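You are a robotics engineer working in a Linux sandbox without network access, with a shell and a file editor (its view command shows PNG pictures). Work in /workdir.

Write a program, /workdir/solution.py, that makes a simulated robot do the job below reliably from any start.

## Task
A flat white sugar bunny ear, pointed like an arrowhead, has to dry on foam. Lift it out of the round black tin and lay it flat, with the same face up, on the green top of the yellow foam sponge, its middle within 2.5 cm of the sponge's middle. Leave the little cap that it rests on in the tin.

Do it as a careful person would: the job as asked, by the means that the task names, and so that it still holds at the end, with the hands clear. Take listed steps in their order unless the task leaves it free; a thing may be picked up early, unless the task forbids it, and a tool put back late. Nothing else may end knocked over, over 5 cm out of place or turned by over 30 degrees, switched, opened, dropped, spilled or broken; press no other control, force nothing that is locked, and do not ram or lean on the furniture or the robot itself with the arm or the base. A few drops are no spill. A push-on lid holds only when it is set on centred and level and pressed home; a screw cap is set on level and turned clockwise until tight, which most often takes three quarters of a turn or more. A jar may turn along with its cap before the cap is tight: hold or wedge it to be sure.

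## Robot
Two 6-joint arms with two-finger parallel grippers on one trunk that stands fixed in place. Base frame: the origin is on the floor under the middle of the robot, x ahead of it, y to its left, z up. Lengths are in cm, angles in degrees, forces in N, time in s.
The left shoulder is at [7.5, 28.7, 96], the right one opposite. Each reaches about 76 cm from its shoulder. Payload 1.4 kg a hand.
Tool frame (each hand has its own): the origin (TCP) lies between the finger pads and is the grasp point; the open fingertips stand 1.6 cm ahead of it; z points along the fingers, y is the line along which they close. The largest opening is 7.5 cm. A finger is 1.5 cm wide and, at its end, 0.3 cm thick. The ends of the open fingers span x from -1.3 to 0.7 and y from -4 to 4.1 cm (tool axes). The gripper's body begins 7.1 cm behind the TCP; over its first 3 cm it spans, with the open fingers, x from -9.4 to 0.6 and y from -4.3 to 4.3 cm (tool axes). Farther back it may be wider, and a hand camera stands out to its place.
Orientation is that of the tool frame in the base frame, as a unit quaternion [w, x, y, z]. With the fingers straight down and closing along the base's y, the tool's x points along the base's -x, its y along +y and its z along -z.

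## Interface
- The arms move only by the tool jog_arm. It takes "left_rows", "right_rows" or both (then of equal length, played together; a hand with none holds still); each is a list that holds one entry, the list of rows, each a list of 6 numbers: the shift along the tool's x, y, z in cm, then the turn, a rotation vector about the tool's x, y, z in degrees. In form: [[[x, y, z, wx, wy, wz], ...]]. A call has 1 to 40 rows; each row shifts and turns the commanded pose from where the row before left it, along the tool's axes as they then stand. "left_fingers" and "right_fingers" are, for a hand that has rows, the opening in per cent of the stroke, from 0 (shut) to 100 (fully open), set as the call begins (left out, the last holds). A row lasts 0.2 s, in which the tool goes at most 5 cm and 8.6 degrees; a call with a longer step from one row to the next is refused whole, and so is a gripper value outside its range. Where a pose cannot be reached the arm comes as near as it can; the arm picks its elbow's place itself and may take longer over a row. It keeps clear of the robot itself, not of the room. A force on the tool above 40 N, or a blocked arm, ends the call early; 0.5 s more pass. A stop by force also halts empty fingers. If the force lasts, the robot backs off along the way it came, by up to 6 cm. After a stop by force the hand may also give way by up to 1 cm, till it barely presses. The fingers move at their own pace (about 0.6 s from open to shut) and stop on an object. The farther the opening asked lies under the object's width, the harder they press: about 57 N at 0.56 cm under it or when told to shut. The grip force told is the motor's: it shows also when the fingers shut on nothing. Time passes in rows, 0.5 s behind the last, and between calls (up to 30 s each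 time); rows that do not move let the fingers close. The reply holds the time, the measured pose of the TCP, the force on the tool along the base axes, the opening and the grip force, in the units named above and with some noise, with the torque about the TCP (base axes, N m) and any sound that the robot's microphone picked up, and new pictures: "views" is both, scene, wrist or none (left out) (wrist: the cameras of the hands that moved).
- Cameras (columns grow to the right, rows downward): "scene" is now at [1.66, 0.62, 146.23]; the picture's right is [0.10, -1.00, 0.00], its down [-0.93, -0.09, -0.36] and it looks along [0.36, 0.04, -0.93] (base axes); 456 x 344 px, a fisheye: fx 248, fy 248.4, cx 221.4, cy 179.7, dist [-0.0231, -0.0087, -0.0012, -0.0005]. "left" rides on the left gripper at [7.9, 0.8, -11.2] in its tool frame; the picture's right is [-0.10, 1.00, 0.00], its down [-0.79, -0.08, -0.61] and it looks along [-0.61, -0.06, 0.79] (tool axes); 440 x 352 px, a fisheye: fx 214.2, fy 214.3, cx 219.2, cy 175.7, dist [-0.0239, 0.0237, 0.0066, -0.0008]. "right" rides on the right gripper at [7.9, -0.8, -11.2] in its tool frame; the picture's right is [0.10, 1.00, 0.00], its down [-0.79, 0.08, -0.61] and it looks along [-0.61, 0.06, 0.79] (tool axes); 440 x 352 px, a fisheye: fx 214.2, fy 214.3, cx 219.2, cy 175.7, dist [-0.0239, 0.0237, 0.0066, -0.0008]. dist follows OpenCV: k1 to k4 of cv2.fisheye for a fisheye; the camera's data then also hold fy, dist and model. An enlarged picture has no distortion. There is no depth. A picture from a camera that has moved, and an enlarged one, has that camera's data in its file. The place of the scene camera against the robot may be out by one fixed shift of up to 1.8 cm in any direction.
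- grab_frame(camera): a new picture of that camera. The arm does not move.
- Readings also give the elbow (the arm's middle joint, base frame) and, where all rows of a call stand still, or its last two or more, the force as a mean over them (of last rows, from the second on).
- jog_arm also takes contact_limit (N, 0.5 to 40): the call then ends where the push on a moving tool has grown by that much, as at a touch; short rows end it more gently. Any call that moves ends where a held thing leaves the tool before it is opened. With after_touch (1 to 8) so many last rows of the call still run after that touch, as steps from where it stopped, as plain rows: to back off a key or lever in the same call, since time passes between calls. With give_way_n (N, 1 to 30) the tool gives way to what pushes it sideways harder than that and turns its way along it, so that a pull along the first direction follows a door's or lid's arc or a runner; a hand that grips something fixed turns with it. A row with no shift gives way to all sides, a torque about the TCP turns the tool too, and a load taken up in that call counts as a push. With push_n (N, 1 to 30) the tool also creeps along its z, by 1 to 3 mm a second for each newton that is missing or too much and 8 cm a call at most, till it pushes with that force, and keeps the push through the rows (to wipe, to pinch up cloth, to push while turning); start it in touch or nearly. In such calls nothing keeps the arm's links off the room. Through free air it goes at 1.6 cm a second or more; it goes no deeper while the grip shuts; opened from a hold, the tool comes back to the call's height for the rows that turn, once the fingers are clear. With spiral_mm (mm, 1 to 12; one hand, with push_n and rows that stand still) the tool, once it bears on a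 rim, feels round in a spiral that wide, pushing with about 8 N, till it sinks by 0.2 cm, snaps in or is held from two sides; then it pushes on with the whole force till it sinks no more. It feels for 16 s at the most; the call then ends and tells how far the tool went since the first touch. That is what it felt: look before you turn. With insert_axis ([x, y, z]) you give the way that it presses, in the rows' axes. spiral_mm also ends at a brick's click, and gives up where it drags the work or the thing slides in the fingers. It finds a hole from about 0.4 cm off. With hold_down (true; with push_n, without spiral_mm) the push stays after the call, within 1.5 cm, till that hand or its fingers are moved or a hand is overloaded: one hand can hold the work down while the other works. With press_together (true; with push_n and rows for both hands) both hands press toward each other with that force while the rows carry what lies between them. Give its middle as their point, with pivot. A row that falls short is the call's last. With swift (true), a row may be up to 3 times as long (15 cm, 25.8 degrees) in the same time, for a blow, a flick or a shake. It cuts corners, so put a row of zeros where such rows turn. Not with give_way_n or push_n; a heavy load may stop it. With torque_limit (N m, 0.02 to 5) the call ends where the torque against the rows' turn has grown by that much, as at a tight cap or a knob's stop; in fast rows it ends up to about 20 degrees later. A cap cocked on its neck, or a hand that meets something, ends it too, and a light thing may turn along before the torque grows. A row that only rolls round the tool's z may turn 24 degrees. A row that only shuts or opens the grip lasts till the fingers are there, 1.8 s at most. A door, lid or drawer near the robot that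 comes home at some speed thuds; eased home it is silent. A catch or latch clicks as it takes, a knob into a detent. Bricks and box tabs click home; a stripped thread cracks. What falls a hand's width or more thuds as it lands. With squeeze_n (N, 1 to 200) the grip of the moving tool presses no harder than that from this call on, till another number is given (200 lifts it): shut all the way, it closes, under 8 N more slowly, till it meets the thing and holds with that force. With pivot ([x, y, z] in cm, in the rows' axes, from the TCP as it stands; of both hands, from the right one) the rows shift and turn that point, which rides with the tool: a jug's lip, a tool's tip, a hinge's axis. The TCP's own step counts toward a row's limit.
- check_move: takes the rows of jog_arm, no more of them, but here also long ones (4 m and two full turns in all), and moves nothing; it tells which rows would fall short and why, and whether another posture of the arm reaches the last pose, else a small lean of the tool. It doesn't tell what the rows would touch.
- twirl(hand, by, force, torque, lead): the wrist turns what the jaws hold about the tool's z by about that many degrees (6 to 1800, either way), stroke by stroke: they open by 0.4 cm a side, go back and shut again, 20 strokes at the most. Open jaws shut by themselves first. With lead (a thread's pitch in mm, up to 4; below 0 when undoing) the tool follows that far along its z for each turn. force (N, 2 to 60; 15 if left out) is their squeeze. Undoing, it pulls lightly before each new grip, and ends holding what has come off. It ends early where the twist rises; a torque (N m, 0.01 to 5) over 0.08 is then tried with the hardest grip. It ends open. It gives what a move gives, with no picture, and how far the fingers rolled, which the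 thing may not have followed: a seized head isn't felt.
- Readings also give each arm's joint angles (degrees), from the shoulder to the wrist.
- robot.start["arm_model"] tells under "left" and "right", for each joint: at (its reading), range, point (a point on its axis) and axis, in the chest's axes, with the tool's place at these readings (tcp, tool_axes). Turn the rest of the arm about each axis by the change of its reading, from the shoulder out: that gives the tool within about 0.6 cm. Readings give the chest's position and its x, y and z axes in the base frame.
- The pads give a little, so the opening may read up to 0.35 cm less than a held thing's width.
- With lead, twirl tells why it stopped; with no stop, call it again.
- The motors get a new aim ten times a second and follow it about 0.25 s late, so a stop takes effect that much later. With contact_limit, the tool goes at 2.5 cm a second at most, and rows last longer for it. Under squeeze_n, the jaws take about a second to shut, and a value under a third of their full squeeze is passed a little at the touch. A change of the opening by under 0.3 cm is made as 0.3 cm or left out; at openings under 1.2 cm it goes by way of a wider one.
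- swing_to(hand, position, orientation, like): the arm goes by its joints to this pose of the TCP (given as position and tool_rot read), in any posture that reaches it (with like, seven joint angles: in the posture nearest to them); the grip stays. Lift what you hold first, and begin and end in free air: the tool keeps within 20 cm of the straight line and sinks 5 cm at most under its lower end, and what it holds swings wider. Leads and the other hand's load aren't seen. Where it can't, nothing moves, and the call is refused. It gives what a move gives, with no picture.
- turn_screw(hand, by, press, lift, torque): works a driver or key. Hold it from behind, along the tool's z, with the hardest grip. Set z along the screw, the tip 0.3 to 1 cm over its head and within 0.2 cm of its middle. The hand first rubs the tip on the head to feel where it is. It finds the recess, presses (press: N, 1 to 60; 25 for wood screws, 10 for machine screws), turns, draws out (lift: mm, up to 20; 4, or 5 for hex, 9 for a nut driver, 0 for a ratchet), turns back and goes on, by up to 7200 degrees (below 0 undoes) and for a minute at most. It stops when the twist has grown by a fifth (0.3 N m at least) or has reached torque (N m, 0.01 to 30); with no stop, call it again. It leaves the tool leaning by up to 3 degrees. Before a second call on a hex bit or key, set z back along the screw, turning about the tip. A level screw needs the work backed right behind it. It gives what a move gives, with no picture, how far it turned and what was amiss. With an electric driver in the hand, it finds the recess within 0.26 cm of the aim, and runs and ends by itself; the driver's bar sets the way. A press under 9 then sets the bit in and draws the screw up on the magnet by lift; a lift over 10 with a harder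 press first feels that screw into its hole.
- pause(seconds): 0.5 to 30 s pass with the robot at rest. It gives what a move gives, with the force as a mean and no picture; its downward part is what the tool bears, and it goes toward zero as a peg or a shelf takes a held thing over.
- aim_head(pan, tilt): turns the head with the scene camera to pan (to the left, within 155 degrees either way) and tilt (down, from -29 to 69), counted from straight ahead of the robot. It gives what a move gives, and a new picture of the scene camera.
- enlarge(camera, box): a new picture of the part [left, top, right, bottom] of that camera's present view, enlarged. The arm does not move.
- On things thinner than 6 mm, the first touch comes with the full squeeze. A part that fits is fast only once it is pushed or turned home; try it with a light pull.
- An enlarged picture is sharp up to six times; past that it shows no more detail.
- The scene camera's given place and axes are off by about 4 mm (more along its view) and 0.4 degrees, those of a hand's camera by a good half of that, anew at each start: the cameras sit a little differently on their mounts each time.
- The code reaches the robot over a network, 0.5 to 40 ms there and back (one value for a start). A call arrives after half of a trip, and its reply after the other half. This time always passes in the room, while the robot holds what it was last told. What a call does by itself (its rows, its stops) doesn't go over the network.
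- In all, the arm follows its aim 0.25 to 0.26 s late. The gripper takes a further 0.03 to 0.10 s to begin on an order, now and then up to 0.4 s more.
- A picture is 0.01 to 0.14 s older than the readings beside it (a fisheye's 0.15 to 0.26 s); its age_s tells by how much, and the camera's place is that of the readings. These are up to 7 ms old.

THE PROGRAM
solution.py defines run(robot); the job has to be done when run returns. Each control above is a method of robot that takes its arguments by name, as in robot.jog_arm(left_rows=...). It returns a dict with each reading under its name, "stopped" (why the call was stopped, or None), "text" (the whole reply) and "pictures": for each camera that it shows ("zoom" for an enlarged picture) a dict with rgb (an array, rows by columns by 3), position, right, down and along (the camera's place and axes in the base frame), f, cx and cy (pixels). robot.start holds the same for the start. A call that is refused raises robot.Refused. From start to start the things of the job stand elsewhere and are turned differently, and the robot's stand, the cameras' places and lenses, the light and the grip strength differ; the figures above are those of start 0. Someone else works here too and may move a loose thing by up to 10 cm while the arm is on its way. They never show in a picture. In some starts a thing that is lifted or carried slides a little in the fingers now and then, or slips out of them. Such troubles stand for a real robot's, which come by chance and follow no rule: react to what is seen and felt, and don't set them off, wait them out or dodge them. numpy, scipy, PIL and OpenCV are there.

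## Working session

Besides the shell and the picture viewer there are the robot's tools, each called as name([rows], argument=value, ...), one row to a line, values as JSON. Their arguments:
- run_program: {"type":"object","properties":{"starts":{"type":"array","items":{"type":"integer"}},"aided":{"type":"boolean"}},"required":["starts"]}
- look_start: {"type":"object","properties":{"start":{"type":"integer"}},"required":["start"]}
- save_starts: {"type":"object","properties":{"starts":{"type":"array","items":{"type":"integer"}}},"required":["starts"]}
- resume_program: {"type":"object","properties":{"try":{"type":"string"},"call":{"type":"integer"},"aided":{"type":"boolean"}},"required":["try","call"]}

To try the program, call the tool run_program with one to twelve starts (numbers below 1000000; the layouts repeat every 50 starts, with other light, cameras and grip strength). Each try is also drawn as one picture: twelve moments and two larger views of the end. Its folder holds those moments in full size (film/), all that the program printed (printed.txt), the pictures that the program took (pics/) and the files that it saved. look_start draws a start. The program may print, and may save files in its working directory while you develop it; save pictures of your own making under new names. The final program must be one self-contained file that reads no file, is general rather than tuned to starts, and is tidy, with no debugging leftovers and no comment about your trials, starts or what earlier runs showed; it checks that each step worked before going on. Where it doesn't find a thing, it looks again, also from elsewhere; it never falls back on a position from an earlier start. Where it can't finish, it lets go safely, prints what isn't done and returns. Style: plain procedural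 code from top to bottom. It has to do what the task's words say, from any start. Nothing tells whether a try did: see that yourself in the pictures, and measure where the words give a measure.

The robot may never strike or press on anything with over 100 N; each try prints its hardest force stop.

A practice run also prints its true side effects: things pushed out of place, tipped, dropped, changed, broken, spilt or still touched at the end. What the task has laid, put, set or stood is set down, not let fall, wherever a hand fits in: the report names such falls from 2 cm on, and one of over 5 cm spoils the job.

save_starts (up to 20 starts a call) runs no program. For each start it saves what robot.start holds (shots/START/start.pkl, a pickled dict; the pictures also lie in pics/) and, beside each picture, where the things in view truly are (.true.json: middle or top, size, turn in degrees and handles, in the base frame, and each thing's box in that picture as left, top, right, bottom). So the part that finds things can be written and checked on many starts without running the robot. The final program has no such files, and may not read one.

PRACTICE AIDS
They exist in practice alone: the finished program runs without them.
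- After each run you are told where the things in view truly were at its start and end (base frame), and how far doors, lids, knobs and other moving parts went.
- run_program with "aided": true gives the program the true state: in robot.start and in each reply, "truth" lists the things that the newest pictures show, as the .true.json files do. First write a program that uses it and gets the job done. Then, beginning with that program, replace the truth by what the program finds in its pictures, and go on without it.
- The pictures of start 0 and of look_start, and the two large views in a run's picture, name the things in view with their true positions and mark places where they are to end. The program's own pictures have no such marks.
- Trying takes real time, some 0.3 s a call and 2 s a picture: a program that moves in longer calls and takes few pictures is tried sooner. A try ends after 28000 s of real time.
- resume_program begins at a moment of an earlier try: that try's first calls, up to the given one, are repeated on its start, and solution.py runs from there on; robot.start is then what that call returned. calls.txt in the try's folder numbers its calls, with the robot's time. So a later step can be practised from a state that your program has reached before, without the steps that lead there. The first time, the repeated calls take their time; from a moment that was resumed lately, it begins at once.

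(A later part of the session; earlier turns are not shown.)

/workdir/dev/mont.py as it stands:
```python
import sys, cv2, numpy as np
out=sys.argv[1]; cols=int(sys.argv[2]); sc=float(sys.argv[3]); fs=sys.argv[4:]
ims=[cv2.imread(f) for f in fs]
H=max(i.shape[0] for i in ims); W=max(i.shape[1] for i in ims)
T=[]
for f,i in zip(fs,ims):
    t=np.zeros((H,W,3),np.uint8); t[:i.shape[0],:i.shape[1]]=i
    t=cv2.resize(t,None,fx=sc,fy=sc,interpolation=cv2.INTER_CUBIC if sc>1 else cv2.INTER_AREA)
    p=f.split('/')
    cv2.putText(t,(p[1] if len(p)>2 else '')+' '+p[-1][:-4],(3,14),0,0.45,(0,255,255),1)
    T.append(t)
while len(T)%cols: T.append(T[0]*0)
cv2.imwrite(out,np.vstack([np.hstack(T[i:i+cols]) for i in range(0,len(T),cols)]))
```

run_program(starts=[0,1,3], aided=true)

```text
start 0: the program ran to its end; ended at 122 s after 122 calls; force stops 0; side effects: none; picture: runs/008_start0/film.png
truly, at the start (base frame, cm): sugar bunny ear middle [51.0, -15.0, 77.7], turned 0.0 degrees; sponge middle [48.7, 18.1, 77.6]; cake tin middle [51.0, -15.0, 79.7], turned -90.0 degrees
truly, at the end (base frame, cm): sugar bunny ear middle [51.4, -14.9, 77.7], turned -1.0 degrees; sponge middle [48.7, 18.1, 77.6]; cake tin middle [51.0, -15.0, 79.7], turned -90.0 degrees; lid middle [51.1, -14.9, 76.9], turned -90.0 degrees; ramekin middle [67.5, -12.5, 78.3], turned -90.0 degrees; golden syrup bottle middle [78.0, -18.0, 84.3], turned -70.0 degrees; tub lid middle [71.5, 8.5, 76.4], turned -90.0 degrees; plain cupcake in a yellow case middle [79.1, -33.1, 80.2]
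truly, parts that move: golden syrup bottle flip lid turns from 0 (shut) to 150 (open) degrees: -0 at the start, -0 to -0 on the way, -0 at the end
im-read [0.119 0.153 0.059] roll 0.2 ear [ 50.429 -15.568  78.122] [360.    0.5  -0. ] tip-ear [-0.22   0.121  1.968]
TRIAL 3 0.0 0.3
   approach w 3.55 aim-read [-0.068 -0.011 -0.436] roll 0.4 ear [ 50.409 -15.529  78.092] [360.    0.5   0. ] tip-ear [-0.225  0.138  1.526]
   approach w 3.55 aim-read [-0.067 -0.002 -0.529] roll 0.1 ear [ 50.378 -15.584  78.086] [359.9   0.5  -0. ] tip-ear [-0.428  0.049  0.449]
   approach w 3.55 aim-read [-0.111 -0.023 -0.653] roll 0.1 ear [ 50.378 -15.611  78.08 ] [359.8   0.5  -0. ] tip-ear [-0.414  0.052  0.43 ]
   approach w 3.55 aim-read [-0.17  -0.089 -0.715] roll 0.1 ear [ 50.383 -15.595  78.095] [359.8   0.5  -0. ] tip-ear [-0.401  0.057  0.347]
   narrow w 2.35 aim-read [-0.158 -0.124 -0.703] roll 0.1 ear [ 50.358 -15.558  78.112] [360.    0.4   0. ] tip-ear [-0.387  0.054  0.317]
   sunk w 2.35 aim-read [-0.261 -0.141 -1.003] roll 0.2 ear [ 50.332 -15.604  78.109] [359.8   0.4   0. ] tip-ear [-0.322  0.068  0.004]
   SHUT w 2.1 aim-read [-0.294 -0.14  -1.007] roll 0.2 ear [ 50.375 -15.556  78.071] [359.2   0.3   0. ] tip-ear [-0.331  0.017  0.045]
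   LIFT w 2.1 aim-read [0.415 0.145 0.891] roll -0.9 ear [ 49.631 -15.865  79.149] [358.7  -1.4  -0.1] tip-ear [-0.344  0.011  0.064]
   back w 3.6 aim-read [ 0.086  0.096 -0.051] roll 0.5 ear [ 50.444 -15.627  78.08 ] [359.4   0.5  -0. ] tip-ear [-0.112  0.225  2.006]
TRIAL 3 0.3 0.3
   approach w 3.6 aim-read [-0.075 -0.047 -0.369] roll 0.4 ear [ 50.359 -15.56   78.115] [359.5   0.3   0. ] tip-ear [-0.498  0.099  1.284]
   approach w 3.6 aim-read [-0.081 -0.051 -0.65 ] roll 0.2 ear [ 50.338 -15.505  78.102] [359.5   0.4  -0. ] tip-ear [-0.728 -0.037  0.644]
   approach w 3.6 aim-read [-0.023  0.    -0.52 ] roll 0.1 ear [ 50.306 -15.485  78.099] [359.5   0.5  -0. ] tip-ear [-0.791 -0.064  0.173]
   narrow w 2.4 aim-read [ 0.011  0.001 -0.45 ] roll 0.0 ear [ 50.302 -15.487  78.113] [359.5   0.4  -0. ] tip-ear [-0.822 -0.063  0.089]
   sunk w 2.4 aim-read [-0.147 -0.067 -0.739] roll 0.1 ear [ 50.331 -15.451  78.115] [359.6   0.3  -0. ] tip-ear [-0.625  0.041 -0.013]
   SHUT w 2.05 aim-read [-0.177 -0.063 -0.762] roll -0.0 ear [ 50.346 -15.429  78.125] [359.7   0.4  -0. ] tip-ear [-0.609  0.013  0.001]
   LIFT w 2.05 aim-read [0.409 0.149 0.825] roll -0.5 ear [ 49.751 -15.66   79.5  ] [359.4  -0.3  -0.1] tip-ear [-0.634  0.015  0.036]
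   back w 3.55 aim-read [ 0.003  0.12  -0.057] roll 0.3 ear [ 50.517 -15.404  78.109] [359.8   0.3   0. ] tip-ear [-0.487  0.158  2.046]

start 1: the program crashed; ended at 17 s after 14 calls; force stops 0; side effects: none; picture: runs/008_start1/film.png
truly, at the start (base frame, cm): sugar bunny ear middle [46.0, -14.2, 77.7], turned 0.0 degrees; sponge middle [47.8, 19.2, 77.6]; cake tin middle [46.0, -14.2, 79.7], turned -90.0 degrees; lid middle [46.0, -14.2, 76.9], turned -90.0 degrees; tub lid middle [66.5, 9.3, 76.4], turned -90.0 degrees; ramekin middle [62.5, -11.7, 78.3], turned -90.0 degrees
truly, at the end (base frame, cm): sugar bunny ear middle [46.0, -14.2, 77.7], turned 0.0 degrees; sponge middle [47.8, 19.2, 77.6]; cake tin middle [46.0, -14.2, 79.7], turned -90.0 degrees; lid middle [46.0, -14.2, 76.9], turned -90.0 degrees; ramekin middle [62.5, -11.7, 78.3], turned -90.0 degrees; golden syrup bottle flip lid middle [73.0, -17.2, 93.1], turned to -0.0 degrees (shut 0.0, open 150.0); golden syrup bottle middle [73.0, -17.2, 84.3], turned -70.0 degrees; tub lid middle [66.5, 9.3, 76.4], turned -90.0 degrees; plain cupcake in a yellow case middle [74.1, -32.3, 80.2]
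truly, parts that move: golden syrup bottle flip lid turns from 0 (shut) to 150 (open) degrees: -0 at the start, -0 to -0 on the way, -0 at the end
   tips [array([-4.461,  1.48 ]), array([3.787, 1.448])] 8.247612903225809 [ 0.5   -0.33   1.636] [  7.92  -0.82 -11.19]
   located right 776 [0.82 2.   1.02] [-0.43 -7.24 -2.53]
Traceback (most recent call last):
  File "solution.py", line 403, in run
    axes = tool_axes(ear[3], tilt)
                     ~~~^^^
TypeError: 'NoneType' object is not subscriptable

start 3: the program ran to its end; ended at 125 s after 130 calls; force stops 0; side effects: none; picture: runs/008_start3/film.png
truly, at the start (base frame, cm): sugar bunny ear middle [51.0, -16.9, 77.7], turned 0.0 degrees; sponge middle [51.3, 2.6, 77.6]; cake tin middle [51.0, -16.9, 79.7], turned -90.0 degrees
truly, at the end (base frame, cm): sugar bunny ear middle [51.1, -16.4, 77.7], turned 1.0 degrees; sponge middle [51.3, 2.6, 77.6]; cake tin middle [51.0, -16.9, 79.7], turned -90.0 degrees; lid middle [51.0, -16.8, 76.9], turned -90.0 degrees; ramekin middle [67.5, -14.4, 78.3], turned -90.0 degrees; golden syrup bottle flip lid middle [78.0, -19.9, 93.1], turned to -0.0 degrees (shut 0.0, open 150.0); golden syrup bottle middle [78.0, -19.9, 84.3], turned -70.0 degrees; tub lid middle [71.5, 6.6, 76.4], turned -90.0 degrees; plain cupcake in a yellow case middle [79.1, -35.0, 80.2]
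truly, parts that move: golden syrup bottle flip lid turns from 0 (shut) to 150 (open) degrees: -0 at the start, -0 to -0 on the way, -0 at the end
IFT w 2.04 aim-read [0.423 0.159 0.974] roll -0.4 ear [ 52.221 -18.306  79.407] [357.6  -0.6  -0.1] tip-ear [-0.648  0.026  0.031]
   back w 3.56 aim-read [-0.117  0.062  0.154] roll 0.2 ear [ 52.639 -17.579  78.058] [362.2   0.5  -0. ] tip-ear [-0.256 -0.475  1.862]
TRIAL 3 0.0 0.3
   approach w 3.56 aim-read [-0.315  0.24  -0.406] roll 0.0 ear [ 52.58  -17.503  78.014] [362.6   0.5  -0. ] tip-ear [-0.186 -0.268  1.603]
   approach w 3.56 aim-read [-0.345  0.229 -0.439] roll 0.3 ear [ 52.574 -17.497  78.06 ] [362.6   0.6  -0. ] tip-ear [-0.421 -0.009  0.335]
   narrow w 2.36 aim-read [-0.312  0.181 -0.405] roll 0.2 ear [ 52.52  -17.478  78.06 ] [362.5   0.4   0. ] tip-ear [-0.399  0.02   0.302]
   sunk w 2.36 aim-read [-0.361  0.145 -0.682] roll 0.1 ear [ 52.539 -17.485  78.012] [362.5   0.5  -0. ] tip-ear [-0.42   0.025  0.024]
   SHUT w 2.1 aim-read [-0.387  0.156 -0.69 ] roll 0.2 ear [ 52.543 -17.462  78.022] [362.5   0.3   0. ] tip-ear [-0.398 -0.007  0.021]
   LIFT w 2.1 aim-read [0.324 0.393 0.91 ] roll -0.4 ear [ 51.813 -17.71   79.4  ] [362.1  -1.2  -0. ] tip-ear [-0.416 -0.01   0.044]
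   back w 3.6 aim-read [0.052 0.09  0.527] roll -0.0 ear [ 52.614 -17.35   78.035] [362.1   0.6  -0. ] tip-ear [-0.323 -0.003  1.587]
TRIAL 3 0.3 0.3
   approach w 3.6 aim-read [0.139 0.23  0.653] roll -0.1 ear [ 52.567 -17.359  78.114] [362.1   0.7  -0. ] tip-ear [-0.799 -0.161  0.796]
   approach w 3.6 aim-read [0.002 0.201 0.215] roll 0.1 ear [ 52.58  -17.338  78.054] [362.    0.6  -0. ] tip-ear [-0.62  -0.017  0.847]
   approach w 3.6 aim-read [-0.105  0.185 -0.291] roll 0.1 ear [ 52.568 -17.35   78.022] [362.1   0.6  -0. ] tip-ear [-0.629  0.005  0.837]
   approach w 3.6 aim-read [-0.36   0.059 -0.654] roll 0.3 ear [ 52.496 -17.326  78.031] [362.1   0.5  -0. ] tip-ear [-0.406  0.085  0.651]
   narrow w 2.4 aim-read [-0.201  0.07  -0.36 ] roll 0.2 ear [ 52.488 -17.355  78.035] [362.1   0.5   0. ] tip-ear [-0.571  0.1    0.354]
   sunk w 2.4 aim-read [-0.329 -0.01  -0.674] roll 0.1 ear [ 52.492 -17.382  78.053] [362.2   0.7   0. ] tip-ear [-0.628  0.082 -0.004]
   SHUT w 2.04 aim-read [-0.368  0.06  -0.671] roll 0.0 ear [ 52.531 -17.362  78.035] [361.4   0.5  -0. ] tip-ear [-0.627 -0.012  0.01 ]
   LIFT w 2.04 aim-read [0.28  0.218 0.944] roll -0.6 ear [ 51.868 -17.537  79.38 ] [361.2  -1.1  -0. ] tip-ear [-0.654 -0.014  0.052]
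   back w 3.56 aim-read [-0.067 -0.017  0.267] roll 0.1 ear [ 52.628 -17.284  78.074] [361.5   0.5   0. ] tip-ear [-0.431  0.064  1.82 ]
```

```bash
cd /workdir; for s in 0 3; do grep -E "TRIAL|sunk|SHUT|LIFT|stopped|tips" runs/008_start$s/printed.txt | sed -e 's/aim-read \[[^]]*\]//' -e 's/ ear \[[^]]*\]//'| cut -c1-200; done; P=runs/008_start1/pics; python3 dev/mont.py dev/a.png 4 1.0 $(ls $P/*.png | tail -4)
```

```text
   tips [array([-4.197,  1.712]), array([4.138, 1.744])] 8.334645161290325 [ 0.577 -0.028  1.767] [  8.02  -0.73 -11.18]
TRIAL 3 0.1 0.2
   sunk w 2.4  roll 0.1 [360.1   0.4   0. ] tip-ear [-0.466  0.025 -0.015]
   SHUT w 2.05  roll 0.2 [360.2   0.3   0. ] tip-ear [-0.43   0.016  0.04 ]
   LIFT w 2.05  roll -0.4 [359.9  -1.   -0. ] tip-ear [-0.429  0.008  0.043]
TRIAL 1.5 0.1 0.2
   sunk w 2.35  roll -0.0 [360.3   0.4  -0. ] tip-ear [-0.413  0.016  0.024]
   SHUT w 2.1  roll -0.0 [360.1   0.4  -0. ] tip-ear [-0.395  0.01   0.033]
   LIFT w 2.1  roll -0.5 [359.8  -0.5  -0.1] tip-ear [-0.411  0.004  0.048]
TRIAL 6 0.1 0.2
   sunk w 2.4  roll 0.1 [360.2   0.4  -0. ] tip-ear [-0.42   0.015  0.008]
   SHUT w 2.05  roll 0.2 [359.9   0.4   0. ] tip-ear [-0.406  0.012  0.05 ]
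   LIFT w 2.05  roll -0.6 [359.6  -1.5  -0.1] tip-ear [-0.42   0.008  0.077]
TRIAL 3 0.0 0.3
   sunk w 2.35  roll 0.2 [359.8   0.4   0. ] tip-ear [-0.322  0.068  0.004]
   SHUT w 2.1  roll 0.2 [359.2   0.3   0. ] tip-ear [-0.331  0.017  0.045]
   LIFT w 2.1  roll -0.9 [358.7  -1.4  -0.1] tip-ear [-0.344  0.011  0.064]
TRIAL 3 0.3 0.3
   sunk w 2.4  roll 0.1 [359.6   0.3  -0. ] tip-ear [-0.625  0.041 -0.013]
   SHUT w 2.05  roll -0.0 [359.7   0.4  -0. ] tip-ear [-0.609  0.013  0.001]
   LIFT w 2.05  roll -0.5 [359.4  -0.3  -0.1] tip-ear [-0.634  0.015  0.036]
   tips [array([-4.52 ,  1.488]), array([3.845, 1.496])] 8.365741935483873 [ 0.605 -0.338  1.483] [  7.95  -0.87 -11.18]
TRIAL 3 0.1 0.2
   sunk w 2.4  roll -0.0 [360.1   0.5   0. ] tip-ear [-0.389 -0.028 -0.035]
   SHUT w 2.06  roll -0.0 [360.3   0.4   0. ] tip-ear [-0.407  0.008  0.033]
   LIFT w 2.06  roll -0.6 [360.   -0.8  -0. ] tip-ear [-0.422  0.004  0.054]
TRIAL 1.5 0.1 0.2
   sunk w 2.36  roll -0.2 [357.4   0.5  -0. ] tip-ear [-0.571 -0.047  0.012]
   SHUT w 2.1  roll 0.0 [357.8   0.5  -0. ] tip-ear [-0.541  0.027 -0.006]
   LIFT w 2.1  roll -0.5 [357.5  -0.7  -0.1] tip-ear [-0.564  0.027  0.029]
TRIAL 6 0.1 0.2
   sunk w 2.4  roll -0.1 [357.3   0.7  -0. ] tip-ear [-0.669 -0.047  0.017]
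   SHUT w 2.04  roll 0.0 [357.6   0.6  -0. ] tip-ear [-0.637  0.03   0.012]
   LIFT w 2.04  roll -0.4 [357.6  -0.6  -0.1] tip-ear [-0.648  0.026  0.031]
TRIAL 3 0.0 0.3
   sunk w 2.36  roll 0.1 [362.5   0.5  -0. ] tip-ear [-0.42   0.025  0.024]
   SHUT w 2.1  roll 0.2 [362.5   0.3   0. ] tip-ear [-0.398 -0.007  0.021]
   LIFT w 2.1  roll -0.4 [362.1  -1.2  -0. ] tip-ear [-0.416 -0.01   0.044]
TRIAL 3 0.3 0.3
   sunk w 2.4  roll 0.1 [362.2   0.7   0. ] tip-ear [-0.628  0.082 -0.004]
   SHUT w 2.04  roll 0.0 [361.4   0.5  -0. ] tip-ear [-0.627 -0.012  0.01 ]
   LIFT w 2.04  roll -0.6 [361.2  -1.1  -0. ] tip-ear [-0.654 -0.014  0.052]
```

View /workdir/dev/a.png

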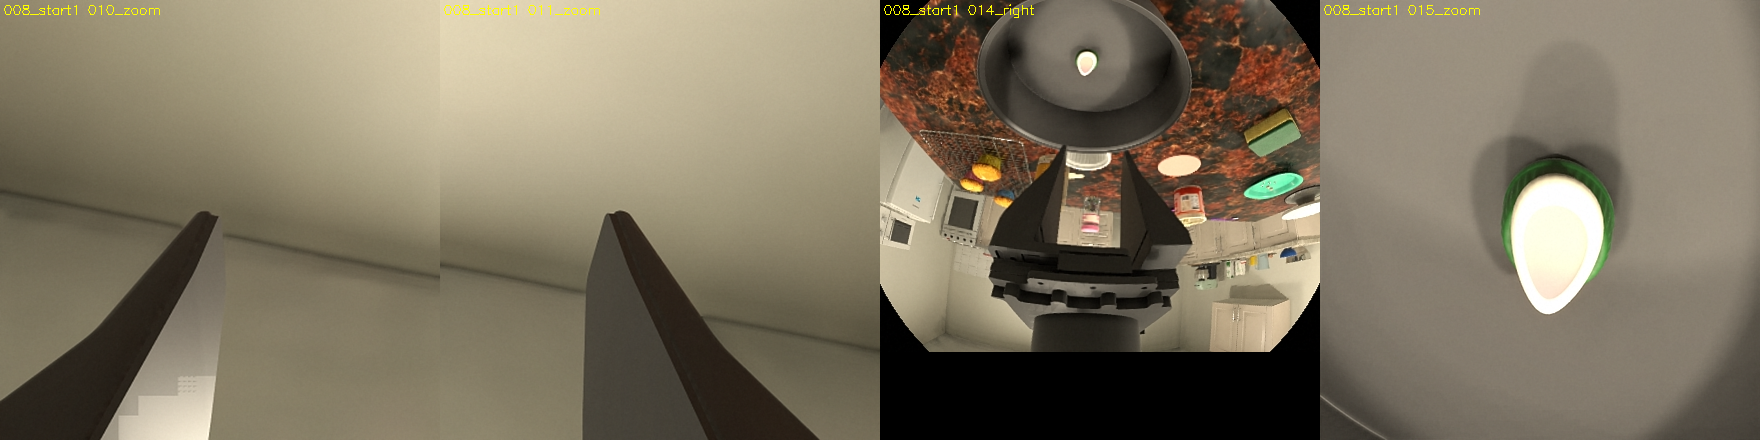

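```bash
cd /workdir; ls; ls runs; cat dev/core.py
```

```text
dev
pics
runs
shots
solution.py
start0
002_start1
004_start0
005_start0
006_start0
007_start0
007_start1
007_start3
008_start0
008_start1
008_start3
"""Lift the sugar bunny ear off its cap in the tin and lay it on the sponge.

Lengths are in cm.  Places are given in the frame of the scene camera's map of
the table top; each hand finds its true pose in that map with its own camera.
"""
import cv2
import numpy as np
from scipy.ndimage import map_coordinates
from scipy.optimize import least_squares
from scipy.spatial.transform import Rotation

# The things of the job.
TABLE_Z = 76.0
TIN_RADIUS, TIN_FLOOR_Z, RIM_Z = 10.4, TABLE_Z + 0.4, TABLE_Z + 7.5
CAP_TOP_Z = TIN_FLOOR_Z + 1.1
SPONGE_SIZE, SPONGE_TOP_Z = (9.0, 6.0), TABLE_Z + 3.2
EAR_THICKNESS, EAR_WIDTH = 0.4, 2.2
PINK_HALF_LENGTH, PINK_HALF_WIDTH, PINK_TAPER = 1.23, 0.737, 0.295
PINK_AHEAD = 0.17       # the middle of the pink inset lies this far ahead of the ear's middle
WIDEST_BEHIND = 0.46    # the ear is widest this far behind its middle

# The gripper, in tool axes.
STROKE = 7.5
TIP = np.array([0.6, 0.0, 1.62])    # midway between the fingertips' corners on the camera's side
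TIP_SPAN = 8.36                     # over the open fingers' backs, 0.8 cm behind their ends
FINGERS_DOWN = np.diag([-1.0, 1.0, -1.0])

UP = np.array([0.0, 0.0, 1.0])
MAP_CORNER, MAP_SHAPE, MAP_STEP = np.array([14.0, -56.0]), (600, 930), 0.12


# ---------------------------------------------------------------- cameras

def camera_axes(pic):
    return np.array([pic['right'], pic['down'], pic['along']])


def fisheye_stretch(pic, angle):
    return 1 + sum(k * angle ** (2 * i + 2) for i, k in enumerate(pic['dist']))


def project(pic, points):
    """Pixel columns and rows of points in space."""
    x, y, z = np.moveaxis((np.asarray(points) - pic['position']) @ camera_axes(pic).T, -1, 0)
    if 'dist' in pic:
        radius = np.maximum(np.hypot(x, y), 1e-9)
        angle = np.minimum(np.arctan2(radius, z), 1.5)
        scale = angle * fisheye_stretch(pic, angle) / radius
    else:
        scale = 1 / np.maximum(z, 1e-3)
    return np.stack([pic['cx'] + pic['f'] * x * scale,
                     pic['cy'] + pic.get('fy', pic['f']) * y * scale], -1)


def on_level(pic, pixels, z):
    """Where the rays of an enlarged picture's pixels meet the level z."""
    flat = (np.asarray(pixels, float) - [pic['cx'], pic['cy']]) / pic['f']
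    rays = np.concatenate([flat, np.ones_like(flat[..., :1])], -1) @ camera_axes(pic)
    return pic['position'] + rays * (z - pic['position'][2]) / np.minimum(rays[..., 2:], -1e-3)


def sample(pic, points):
    """The picture's colours at a grid of points in space; black outside the picture."""
    pixels = np.clip(project(pic, points), -9, 9999).astype(np.float32)
    return cv2.remap(pic['rgb'], pixels[..., 0], pixels[..., 1], cv2.INTER_CUBIC)


def map_points(cells, z):
    xy = MAP_CORNER + MAP_STEP * np.asarray(cells, float)
    return np.concatenate([xy, np.full_like(xy[..., :1], z)], -1)


def top_view(pics, z):
    """The pictures laid together on the level z, as seen from straight above."""
    points = map_points(np.stack(np.meshgrid(*map(np.arange, MAP_SHAPE)), -1), z)
    view, best = np.zeros(points.shape, np.uint8), np.zeros(points.shape[:2])
    for pic in pics:
        pixels = project(pic, points)
        inside = np.minimum(pixels, np.array(pic['rgb'].shape[1::-1]) - 1 - pixels).min(-1) - 1
        view[inside > best] = sample(pic, points)[inside > best]
        best = np.maximum(best, inside)
    return view


def enlarge_at(robot, camera, lens, point, half):
    """An enlarged picture about a point; lens is the camera's whole view as it now stands."""
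    size = np.array(lens['rgb'].shape[1::-1])
    middle = np.clip(np.round(project(lens, point)), half, size - half)
    box = [int(v) for v in (*(middle - half), *(middle + half))]
    return robot.enlarge(camera=camera, box=box)['pictures']['zoom']


# ---------------------------------------------------------------- finding things

def heading(yaw):
    return np.array([np.cos(yaw), np.sin(yaw), 0.0])


def pink_outline(pose):
    """Points round the pink inset; pose is its middle (x, y, z), yaw, nose-up pitch and roll."""
    t = np.linspace(0, 2 * np.pi, 72, endpoint=False)
    outline = np.c_[PINK_HALF_LENGTH * np.cos(t),
                    PINK_HALF_WIDTH * np.sin(t) * (1 - PINK_TAPER * np.cos(t)), 0 * t]
    return pose[:3] + Rotation.from_euler('ZYX', pose[3:] * [1, -1, 1]).apply(outline)


def pinkness(pic):
    rgb = cv2.GaussianBlur(pic['rgb'].astype(np.float32), (0, 0), 0.7)
    return (rgb[..., 0] - rgb[..., 1:].mean(-1)) / (rgb[..., 0] + 5)


def pink_edges(pic, pink, pose):
    """Pink-to-white edges near the outline at pose: their pixels, normals and which were found."""
    outline = project(pic, pink_outline(pose))
    along = np.roll(outline, -1, 0) - np.roll(outline, 1, 0)
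    normals = along[:, ::-1] * [1, -1] / np.linalg.norm(along, axis=1)[:, None]
    normals *= np.sign(np.sum(normals * (outline - outline.mean(0))))
    reach = np.sqrt(cv2.contourArea(outline.astype(np.float32))) * 0.085
    steps = np.linspace(-reach, reach, 41)
    lines = outline[:, None] + steps[:, None] * normals[:, None]
    profile = map_coordinates(pink, [lines[..., 1], lines[..., 0]], order=1, mode='nearest')
    inner, outer = profile[:, :8].mean(1), profile[:, -12:].min(1)
    outer = np.minimum(np.median(profile[:, -12:], 1), outer + 0.03)
    share = np.clip((profile - outer[:, None]) / np.maximum(inner - outer, 1e-3)[:, None], 0, 1)
    beyond = np.maximum.accumulate(share < 0.5, 1)
    last = np.clip((~beyond).sum(1), 1, 40)
    before, after = (share[np.arange(len(last)), last + k] for k in (-1, 0))
    offset = steps[last - 1] + (steps[1] - steps[0]) * np.clip(
        (before - 0.5) / np.maximum(before - after, 1e-3), 0, 1)
    green = map_coordinates(pic['rgb'][..., 1], [lines[..., 1], lines[..., 0]], order=1, output=float)
    found = (inner - outer > 0.05) & (outer < 0.27) & (green[:, 24:32].mean(1) > green[:, 9:17].mean(1))
    return outline + offset[:, None] * normals, normals, found


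def fit_ear(pic, pink, pose, leeway):
    """Fit the pink outline, each part of pose held by its leeway; gives the pose and a 0..1 score."""
    first = pose
    for _ in range(6):
        edges, normals, found = pink_edges(pic, pink, pose)
        if found.sum() < 20:
            return pose, 0.0

        def misses(trial):
            gaps = np.sum((project(pic, pink_outline(trial)) - edges) * normals, 1)
            return np.r_[gaps[found], (trial - first) / leeway]
        pose = least_squares(misses, pose, loss='soft_l1', f_scale=0.7).x
    cm_per_pixel = np.linalg.norm(pose[:3] - pic['position']) / pic['f']
    tight = np.abs(misses(pose)[:-6]) < max(0.7, 0.025 / cm_per_pixel)
    return pose, tight.sum() / len(found)


def find_ear(pic, top_z, leeway, pitch=0.0):
    """The pose of the ear's pink inset in an enlarged picture, near the level top_z, or None."""
    pink = pinkness(pic)
    lit = pic['rgb'][..., 1:].min(-1) > 30
    best, best_score = None, 0.6
    for level in (0.2, 0.15, 0.25, 0.11, 0.3, 0.08):
        mask = cv2.morphologyEx(((pink > level) & lit).astype(np.uint8), cv2.MORPH_OPEN, np.ones((2, 2)))
        for contour in cv2.findContours(mask, cv2.RETR_LIST, cv2.CHAIN_APPROX_NONE)[0]:
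            if len(contour) < 16:
                continue
            ring = on_level(pic, contour[:, 0], top_z)[:, :2]
            origin = ring.mean(0)
            ring = (ring - origin).astype(np.float32)
            area = cv2.contourArea(ring)
            if not 1.1 < area < 7 or area < 0.85 * cv2.contourArea(cv2.convexHull(ring)):
                continue
            centre, sides, angle = cv2.fitEllipse(ring)
            for yaw in np.radians(angle + np.array([90, 270])):
                pose = np.array([*(origin + centre), top_z, yaw, pitch, 0.0])
                if leeway[2] > 0.5:
                    seen = cv2.contourArea(project(pic, pink_outline(pose)).astype(np.float32))
                    pose[:3] = pic['position'] + (pose[:3] - pic['position']) * np.sqrt(
                        seen / cv2.contourArea(contour))
                pose, score = fit_ear(pic, pink, pose, np.array(leeway))
                if score > best_score:
                    best, best_score = pose, score
        if best_score > 0.9:
            break
    return best


def ear_middle(pose):
    """The middle of the ear's underside."""
    return pose[:3] + Rotation.from_euler('ZYX', pose[3:] * [1, -1, 1]).apply(
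        [-PINK_AHEAD, 0, -EAR_THICKNESS])


def find_sponge(pics):
    """The middle of the sponge's green top, or None."""
    view = cv2.GaussianBlur(top_view(pics, SPONGE_TOP_Z), (0, 0), 1.5).astype(np.float32)
    green = (view[..., 1] - np.maximum(view[..., 0], view[..., 2])) / (view[..., 1] + 10)
    best, best_miss = None, 2.5
    for level in (0.12, 0.18, 0.24):
        mask = cv2.morphologyEx((green > level).astype(np.uint8), cv2.MORPH_OPEN, np.ones((5, 5)))
        for contour in cv2.findContours(mask, cv2.RETR_EXTERNAL, cv2.CHAIN_APPROX_SIMPLE)[0]:
            centre, sides, _ = cv2.minAreaRect(contour)
            miss = np.abs(np.sort(sides)[::-1] * MAP_STEP - SPONGE_SIZE).sum()
            if miss < best_miss and cv2.contourArea(contour) > 0.8 * np.prod(sides):
                best, best_miss = map_points(centre, SPONGE_TOP_Z), miss
    return best


def table_features(view):
    points, marks = cv2.SIFT_create(contrastThreshold=0.01).detectAndCompute(view[..., 0].copy(), None)
    return np.array([point.pt for point in points]), marks


# ---------------------------------------------------------------- the hands

def tool_axes(yaw, tilt):
    """Fingers closing level and across the heading yaw, leant forward from straight down by tilt."""
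    return Rotation.from_euler('ZY', [yaw, -tilt]).as_matrix() @ FINGERS_DOWN


def read_pose(reply, name):
    w, x, y, z = reply[name + '_tool_rot']
    return np.array(reply[name + '_position'], float), Rotation.from_quat([x, y, z, w]).as_matrix()


def new_hand(start, name):
    """What is known of a hand; 'shift' and 'twist' lead from its read pose to its true one."""
    position, axes = read_pose(start, name)
    lens, model = start['pictures'][name], start['arm_model'][name]
    joints = np.array(model['point']) + start['chest position']
    return {'name': name, 'side': 1 if name == 'left' else -1, 'joints': joints,
            'read': (position, axes), 'aim': (position, axes), 'width': STROKE,
            'shift': np.zeros(3), 'twist': np.eye(3), 'tip': TIP, 'tip_seen': False, 'lens': lens,
            'eye': axes.T @ (lens['position'] - position), 'eye_axes': camera_axes(lens) @ axes}


def true_pose(hand):
    """The place of the fingertips and the tool's axes."""
    position, axes = hand['read']
    axes = axes @ hand['twist']
    return position + hand['shift'] + axes @ hand['tip'], axes


def pose_to_read(hand, tip, axes):
    return tip - axes @ hand['tip'] - hand['shift'], axes @ hand['twist'].T


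def placed(hand, pic):
    """A hand camera's picture with the camera's true place and axes."""
    tip, axes = true_pose(hand)
    right, down, along = hand['eye_axes'] @ axes.T
    return dict(pic, position=tip + axes @ (hand['eye'] - hand['tip']), right=right, down=down, along=along)


def take_in(hand, pic):
    """Update the hand's read pose from its picture, whose data are finer than the readings."""
    axes = Rotation.from_matrix(camera_axes(pic).T @ hand['eye_axes']).as_matrix()
    hand['read'] = pic['position'] - axes @ hand['eye'], axes
    return placed(hand, pic)


def close_up(robot, hand, point, half=36):
    return take_in(hand, enlarge_at(robot, hand['name'], placed(hand, hand['lens']), point, half))


def jog(robot, hand, rows, **options):
    """Play rows and let the hand come to rest; False if the call ended early."""
    name = hand['name']
    reply = robot.jog_arm(**{name + '_rows': [rows + [[0.0] * 6] * 2]}, **options)
    hand['read'], hand['width'] = read_pose(reply, name), reply[name + '_gripper_width']
    if reply['stopped'] or 'out of reach' in reply['text']:
        print(name, 'hand stopped:', reply['stopped'] or 'out of reach')
        hand['aim'] = hand['read']
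        return False
    return True


def aim_at(robot, hand, position, axes, step=3.0, **options):
    """Shift the commanded pose along a straight line, by at most step cm a row."""
    start, now = hand['aim']
    turn = Rotation.from_matrix(now.T @ axes).as_rotvec()
    count = int(max(1, np.ceil(np.linalg.norm(position - start) / step),
                    np.ceil(np.degrees(np.linalg.norm(turn)) / (2 * step))))
    rows = []
    for _ in range(count):
        rows.append(np.r_[now.T @ (position - start) / count, np.degrees(turn) / count].tolist())
        now = now @ Rotation.from_rotvec(turn / count).as_matrix()
    hand['aim'] = position, axes
    return all(jog(robot, hand, rows[i:i + 38], **options) for i in range(0, count, 38))


def move(robot, hand, tip, axes, **options):
    """Send the fingertips to a pose; they stop up to a centimetre short of it."""
    return aim_at(robot, hand, *pose_to_read(hand, tip, axes), **options)


def nudge(robot, hand, tip, axes, **options):
    """Add what the fingertips lack of a pose to the command, which makes up for the arm's lag."""
    position, wanted = pose_to_read(hand, tip, axes)
    (read, read_axes), (aim, aim_axes) = hand['read'], hand['aim']
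    return aim_at(robot, hand, aim + position - read, wanted @ read_axes.T @ aim_axes, **options)


def set_fingers(robot, hand, width, squeeze=200):
    options = {hand['name'] + '_fingers': 100 * width / STROKE, 'squeeze_n': squeeze}
    return jog(robot, hand, [[0.0] * 6] * 3, **options)


def locate_hand(robot, hand, table):
    """Match the table's grain to the map to learn the hand's true pose; gives the picture or None."""
    pic = robot.grab_frame(camera=hand['name'])['pictures'][hand['name']]
    seen = take_in(hand, pic)
    cells, marks = table_features(top_view([seen], TABLE_Z))
    if len(cells) < 30:
        return None
    pairs = [(a.queryIdx, a.trainIdx) for a, b in cv2.BFMatcher().knnMatch(marks, table[1], k=2)
             if a.distance < 0.8 * b.distance]
    if len(pairs) < 30:
        return None
    here, there = cells[[a for a, _ in pairs]], table[0][[b for _, b in pairs]]
    agree = cv2.findHomography(here, there, cv2.RANSAC, 3)[1].ravel() > 0
    if agree.sum() < 30:
        return None
    pixels, points = project(seen, map_points(here[agree], TABLE_Z)), map_points(there[agree], TABLE_Z)

    def corrected(x):
        return dict(hand, shift=x[:3], twist=Rotation.from_rotvec(x[3:]).as_matrix())
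    fit = least_squares(lambda x: (project(placed(corrected(x), pic), points) - pixels).ravel(),
                        np.r_[hand['shift'], Rotation.from_matrix(hand['twist']).as_rotvec()],
                        loss='soft_l1', f_scale=0.5)
    if np.linalg.norm(fit.x[:3]) > 5 or np.linalg.norm(fit.x[3:]) > np.radians(14):
        return None
    hand.update(corrected(fit.x))
    print('   located', hand['name'], agree.sum(), fit.x[:3].round(2), np.degrees(fit.x[3:]).round(2))
    return placed(hand, pic)


def see_fingertip(robot, hand, side):
    """Where one open finger shows on the tool's plane through TIP: (y of its back, z of its end)."""
    step = 0.008
    tip, axes = true_pose(hand)
    origin = tip - axes @ hand['tip']
    y, z = np.meshgrid(side * (STROKE / 2 + np.arange(-0.6, 1.4, step)), np.arange(2.6, -0.6, -step))
    pic = close_up(robot, hand, origin + axes @ [TIP[0], side * STROKE / 2, 1.0])
    tip, axes = true_pose(hand)
    grey = sample(pic, tip + (np.stack([0 * y + TIP[0], y, z], -1) - hand['tip']) @ axes.T).mean(-1)
    dark, light = np.percentile(grey, [5, 70])
    count, labels, stats, _ = cv2.connectedComponentsWithStats((grey < (dark + light) / 2).astype(np.uint8))
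    if count < 2 or light < 2 * dark + 20:
        return None
    finger = labels == 1 + np.argmax(stats[1:, cv2.CC_STAT_AREA])
    end = np.argmax(finger.sum(1) >= 5)
    rows = np.arange(end + round(0.3 / step), end + round(1.3 / step))
    if end < 5 or rows[-1] >= len(finger):
        return None
    back = y[0, -1 - np.argmax(finger[rows, ::-1], 1)]
    if np.std(back - np.polyval(np.polyfit(rows, back, 1), rows)) > 0.01:
        return None
    return np.array([back.mean(), z[end, 0]])


def locate_fingertips(robot, hand):
    """Measure the fingertips' place before the hand's camera, against the bright room."""
    for yaw, tilt in ((0, 75), (25, 75), (-20, 65), (15, 85)):
        move(robot, hand, np.array([44, 42 * hand['side'], 103]),
             tool_axes(np.radians(yaw) * hand['side'], np.radians(tilt)), step=4.0)
        set_fingers(robot, hand, STROKE)
        ends = [see_fingertip(robot, hand, side) for side in (-1, 1)]
        if ends[0] is not None and ends[1] is not None:
            seen = np.array([TIP[0], *(ends[0] + ends[1]) / 2])
            tip = hand['eye'] + (seen - hand['eye']) * TIP_SPAN / (ends[1][0] - ends[0][0])
            print('   tips', ends, ends[1][0] - ends[0][0], tip.round(3), hand['eye'].round(2))
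            if np.linalg.norm(tip - TIP) < 0.9:
                hand['tip'], hand['tip_seen'] = tip, True
                return


def park(robot, hand):
    return move(robot, hand, np.array([27, 46 * hand['side'], 100]), tool_axes(0, np.radians(10)), step=4.0)


def survey(robot, pan=0, tilt=55):
    """Enlarged scene pictures that cover the table within the arms' reach."""
    lens = robot.aim_head(pan=pan, tilt=tilt)['pictures']['scene']
    return lens, [enlarge_at(robot, 'scene', lens, [48, y, TABLE_Z], 75) for y in (-28, 0, 28)]
```

```bash
cd /workdir; diff <(cat dev/core.py) solution.py; cat dev/util.py dev/mont.py dev/ov.py; ls dev
```

```text
381a382,436
> 
> np.set_printoptions(suppress=True,precision=3, linewidth=200)
> LOOSE = [9, 9, 30, 3, 0.02, 0.003]
> def run(robot):
>     truth = {t['name']: t for t in robot.start['truth']}
>     hands = [new_hand(robot.start, n) for n in ('left', 'right')]
>     for h in hands:
>         park(robot, h)
>     lens, pics = survey(robot)
>     table = table_features(top_view(pics, TABLE_Z))
>     ears = [find_ear(p, CAP_TOP_Z + 0.4, [9, 9, 0.01, 3, 0.01, 0.01]) for p in pics]
>     ear = [e for e in ears if e is not None][0]
>     hand = hands[1]
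>     locate_fingertips(robot, hand)
>     tilt = np.radians(20)
>     axes = tool_axes(ear[3], tilt)
>     set_fingers(robot, hand, 4.0)
>     for h in (12, 6, 2.5):
>         move(robot, hand, ear_middle(ear) + [-0.25 * h, 0, h], axes)
>         locate_hand(robot, hand, table)
>         ear = find_ear(close_up(robot, hand, ear[:3]), ear[2], LOOSE)
>         axes = tool_axes(ear[3], tilt)
>     def show(tag, e, loose=LOOSE):
>         e2 = find_ear(close_up(robot, hand, e[:3]), e[2], loose)
>         tip, ax = true_pose(hand)
>         print('  ', tag, 'w', hand['width'], 'aim-read', hand['aim'][0] - hand['read'][0], 'roll', np.degrees(ax[2, 1]).round(1), *(('none',) if e2 is None else ('ear', e2[:3], np.degrees(e2[3:]).round(1), 'tip-ear', tip - ear_middle(e2))))
>         return e if e2 is None else e2
>     for trial, (squeeze, back, press) in enumerate([(3, 0.1, 0.2), (1.5, 0.1, 0.2), (6, 0.1, 0.2), (3, 0.0, 0.3), (3, 0.3, 0.3)]):
>         print('TRIAL', squeeze, back, press)
>         for h in (1.0, 0.35, 0.3, 0.3):
>             goal = ear_middle(ear) - heading(ear[3]) * (WIDEST_BEHIND + back) + UP * h
>             err = goal - true_pose(hand)[0]
>             if h < 0.32 and np.abs(err[:2]).max() < 0.1 and err[2] > -0.12: break
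>             goal[2] = min(goal[2], true_pose(hand)[0][2])
>             nudge(robot, hand, goal, axes, step=1.0)
>             ear = show('approach', ear)
>         set_fingers(robot, hand, 2.4)
>         ear = show('narrow', ear)
>         goal = ear_middle(ear) - heading(ear[3]) * (WIDEST_BEHIND + back) - UP * press
>         nudge(robot, hand, goal, axes, step=0.25)
>         ear = show('sunk', ear)
>         set_fingers(robot, hand, 0, squeeze)
>         ear = show('SHUT', ear)
>         low = true_pose(hand)[0]
>         nudge(robot, hand, low + UP * 3.0, axes, step=0.7)
>         show('LIFT', ear, [9, 9, 30, 3, 1, 0.003])
>         nudge(robot, hand, low + UP * 0.6, axes, step=0.7)
>         nudge(robot, hand, low + UP * 0.05, axes, step=0.5)
>         nudge(robot, hand, low + UP * 0.0, axes, step=0.5)
>         set_fingers(robot, hand, 3.6)
>         nudge(robot, hand, low + UP * 3.5, axes, step=1)
>         nudge(robot, hand, low + UP * 1.2, axes, step=1)
>         ear = show('back', ear)
>         axes = tool_axes(ear[3], tilt)
>     move(robot, hand, ear_middle(ear) + [-3, 0, 12], axes)
import json, cv2, numpy as np
def load(f):
    p=json.load(open(f+'.json')); p={k:(np.array(v) if isinstance(v,list) else v) for k,v in p.items()}
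    p['rgb']=cv2.imread(f+'.png')[...,::-1].copy(); return p
import sys, cv2, numpy as np
out=sys.argv[1]; cols=int(sys.argv[2]); sc=float(sys.argv[3]); fs=sys.argv[4:]
ims=[cv2.imread(f) for f in fs]
H=max(i.shape[0] for i in ims); W=max(i.shape[1] for i in ims)
T=[]
for f,i in zip(fs,ims):
    t=np.zeros((H,W,3),np.uint8); t[:i.shape[0],:i.shape[1]]=i
    t=cv2.resize(t,None,fx=sc,fy=sc,interpolation=cv2.INTER_CUBIC if sc>1 else cv2.INTER_AREA)
    p=f.split('/')
    cv2.putText(t,(p[1] if len(p)>2 else '')+' '+p[-1][:-4],(3,14),0,0.45,(0,255,255),1)
    T.append(t)
while len(T)%cols: T.append(T[0]*0)
cv2.imwrite(out,np.vstack([np.hstack(T[i:i+cols]) for i in range(0,len(T),cols)]))
import pickle, json, numpy as np, cv2
for s in range(30):
    d=pickle.load(open(f'shots/{s}/start.pkl','rb'))
    T={}
    for c in ['scene','left','right']:
        for t in json.load(open(f'shots/{s}/pics/000_{c}.true.json'))['things']:
            T.setdefault(t['name'],t)
    print(s, d['left_position'], d['right_position'], d.get('head pan, tilt'), d['pictures']['scene']['position'], d['pictures']['scene']['rgb'].shape, d['pictures']['left']['rgb'].shape)
    for n,t in T.items():
        print('    ',n,{k:v for k,v in t.items() if k not in('name','box')})
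for k in range(0,30,12):
    ims=[pickle.load(open(f'shots/{s}/start.pkl','rb'))['pictures']['scene']['rgb'] for s in range(k,min(30,k+12))]
    ims=[cv2.resize(i,(456,344)) for i in ims]
    while len(ims)<12: ims.append(ims[0]*0)
    m=np.vstack([np.hstack(ims[i*4:i*4+4]) for i in range(3)])
    cv2.imwrite(f'dev/m{k}.png',m[...,::-1])
a.png
b.png
core.py
lib.py
loc.py
m0.png
m12.png
m24.png
mont.py
ov.py
shape.py
shape2.py
util.py
```

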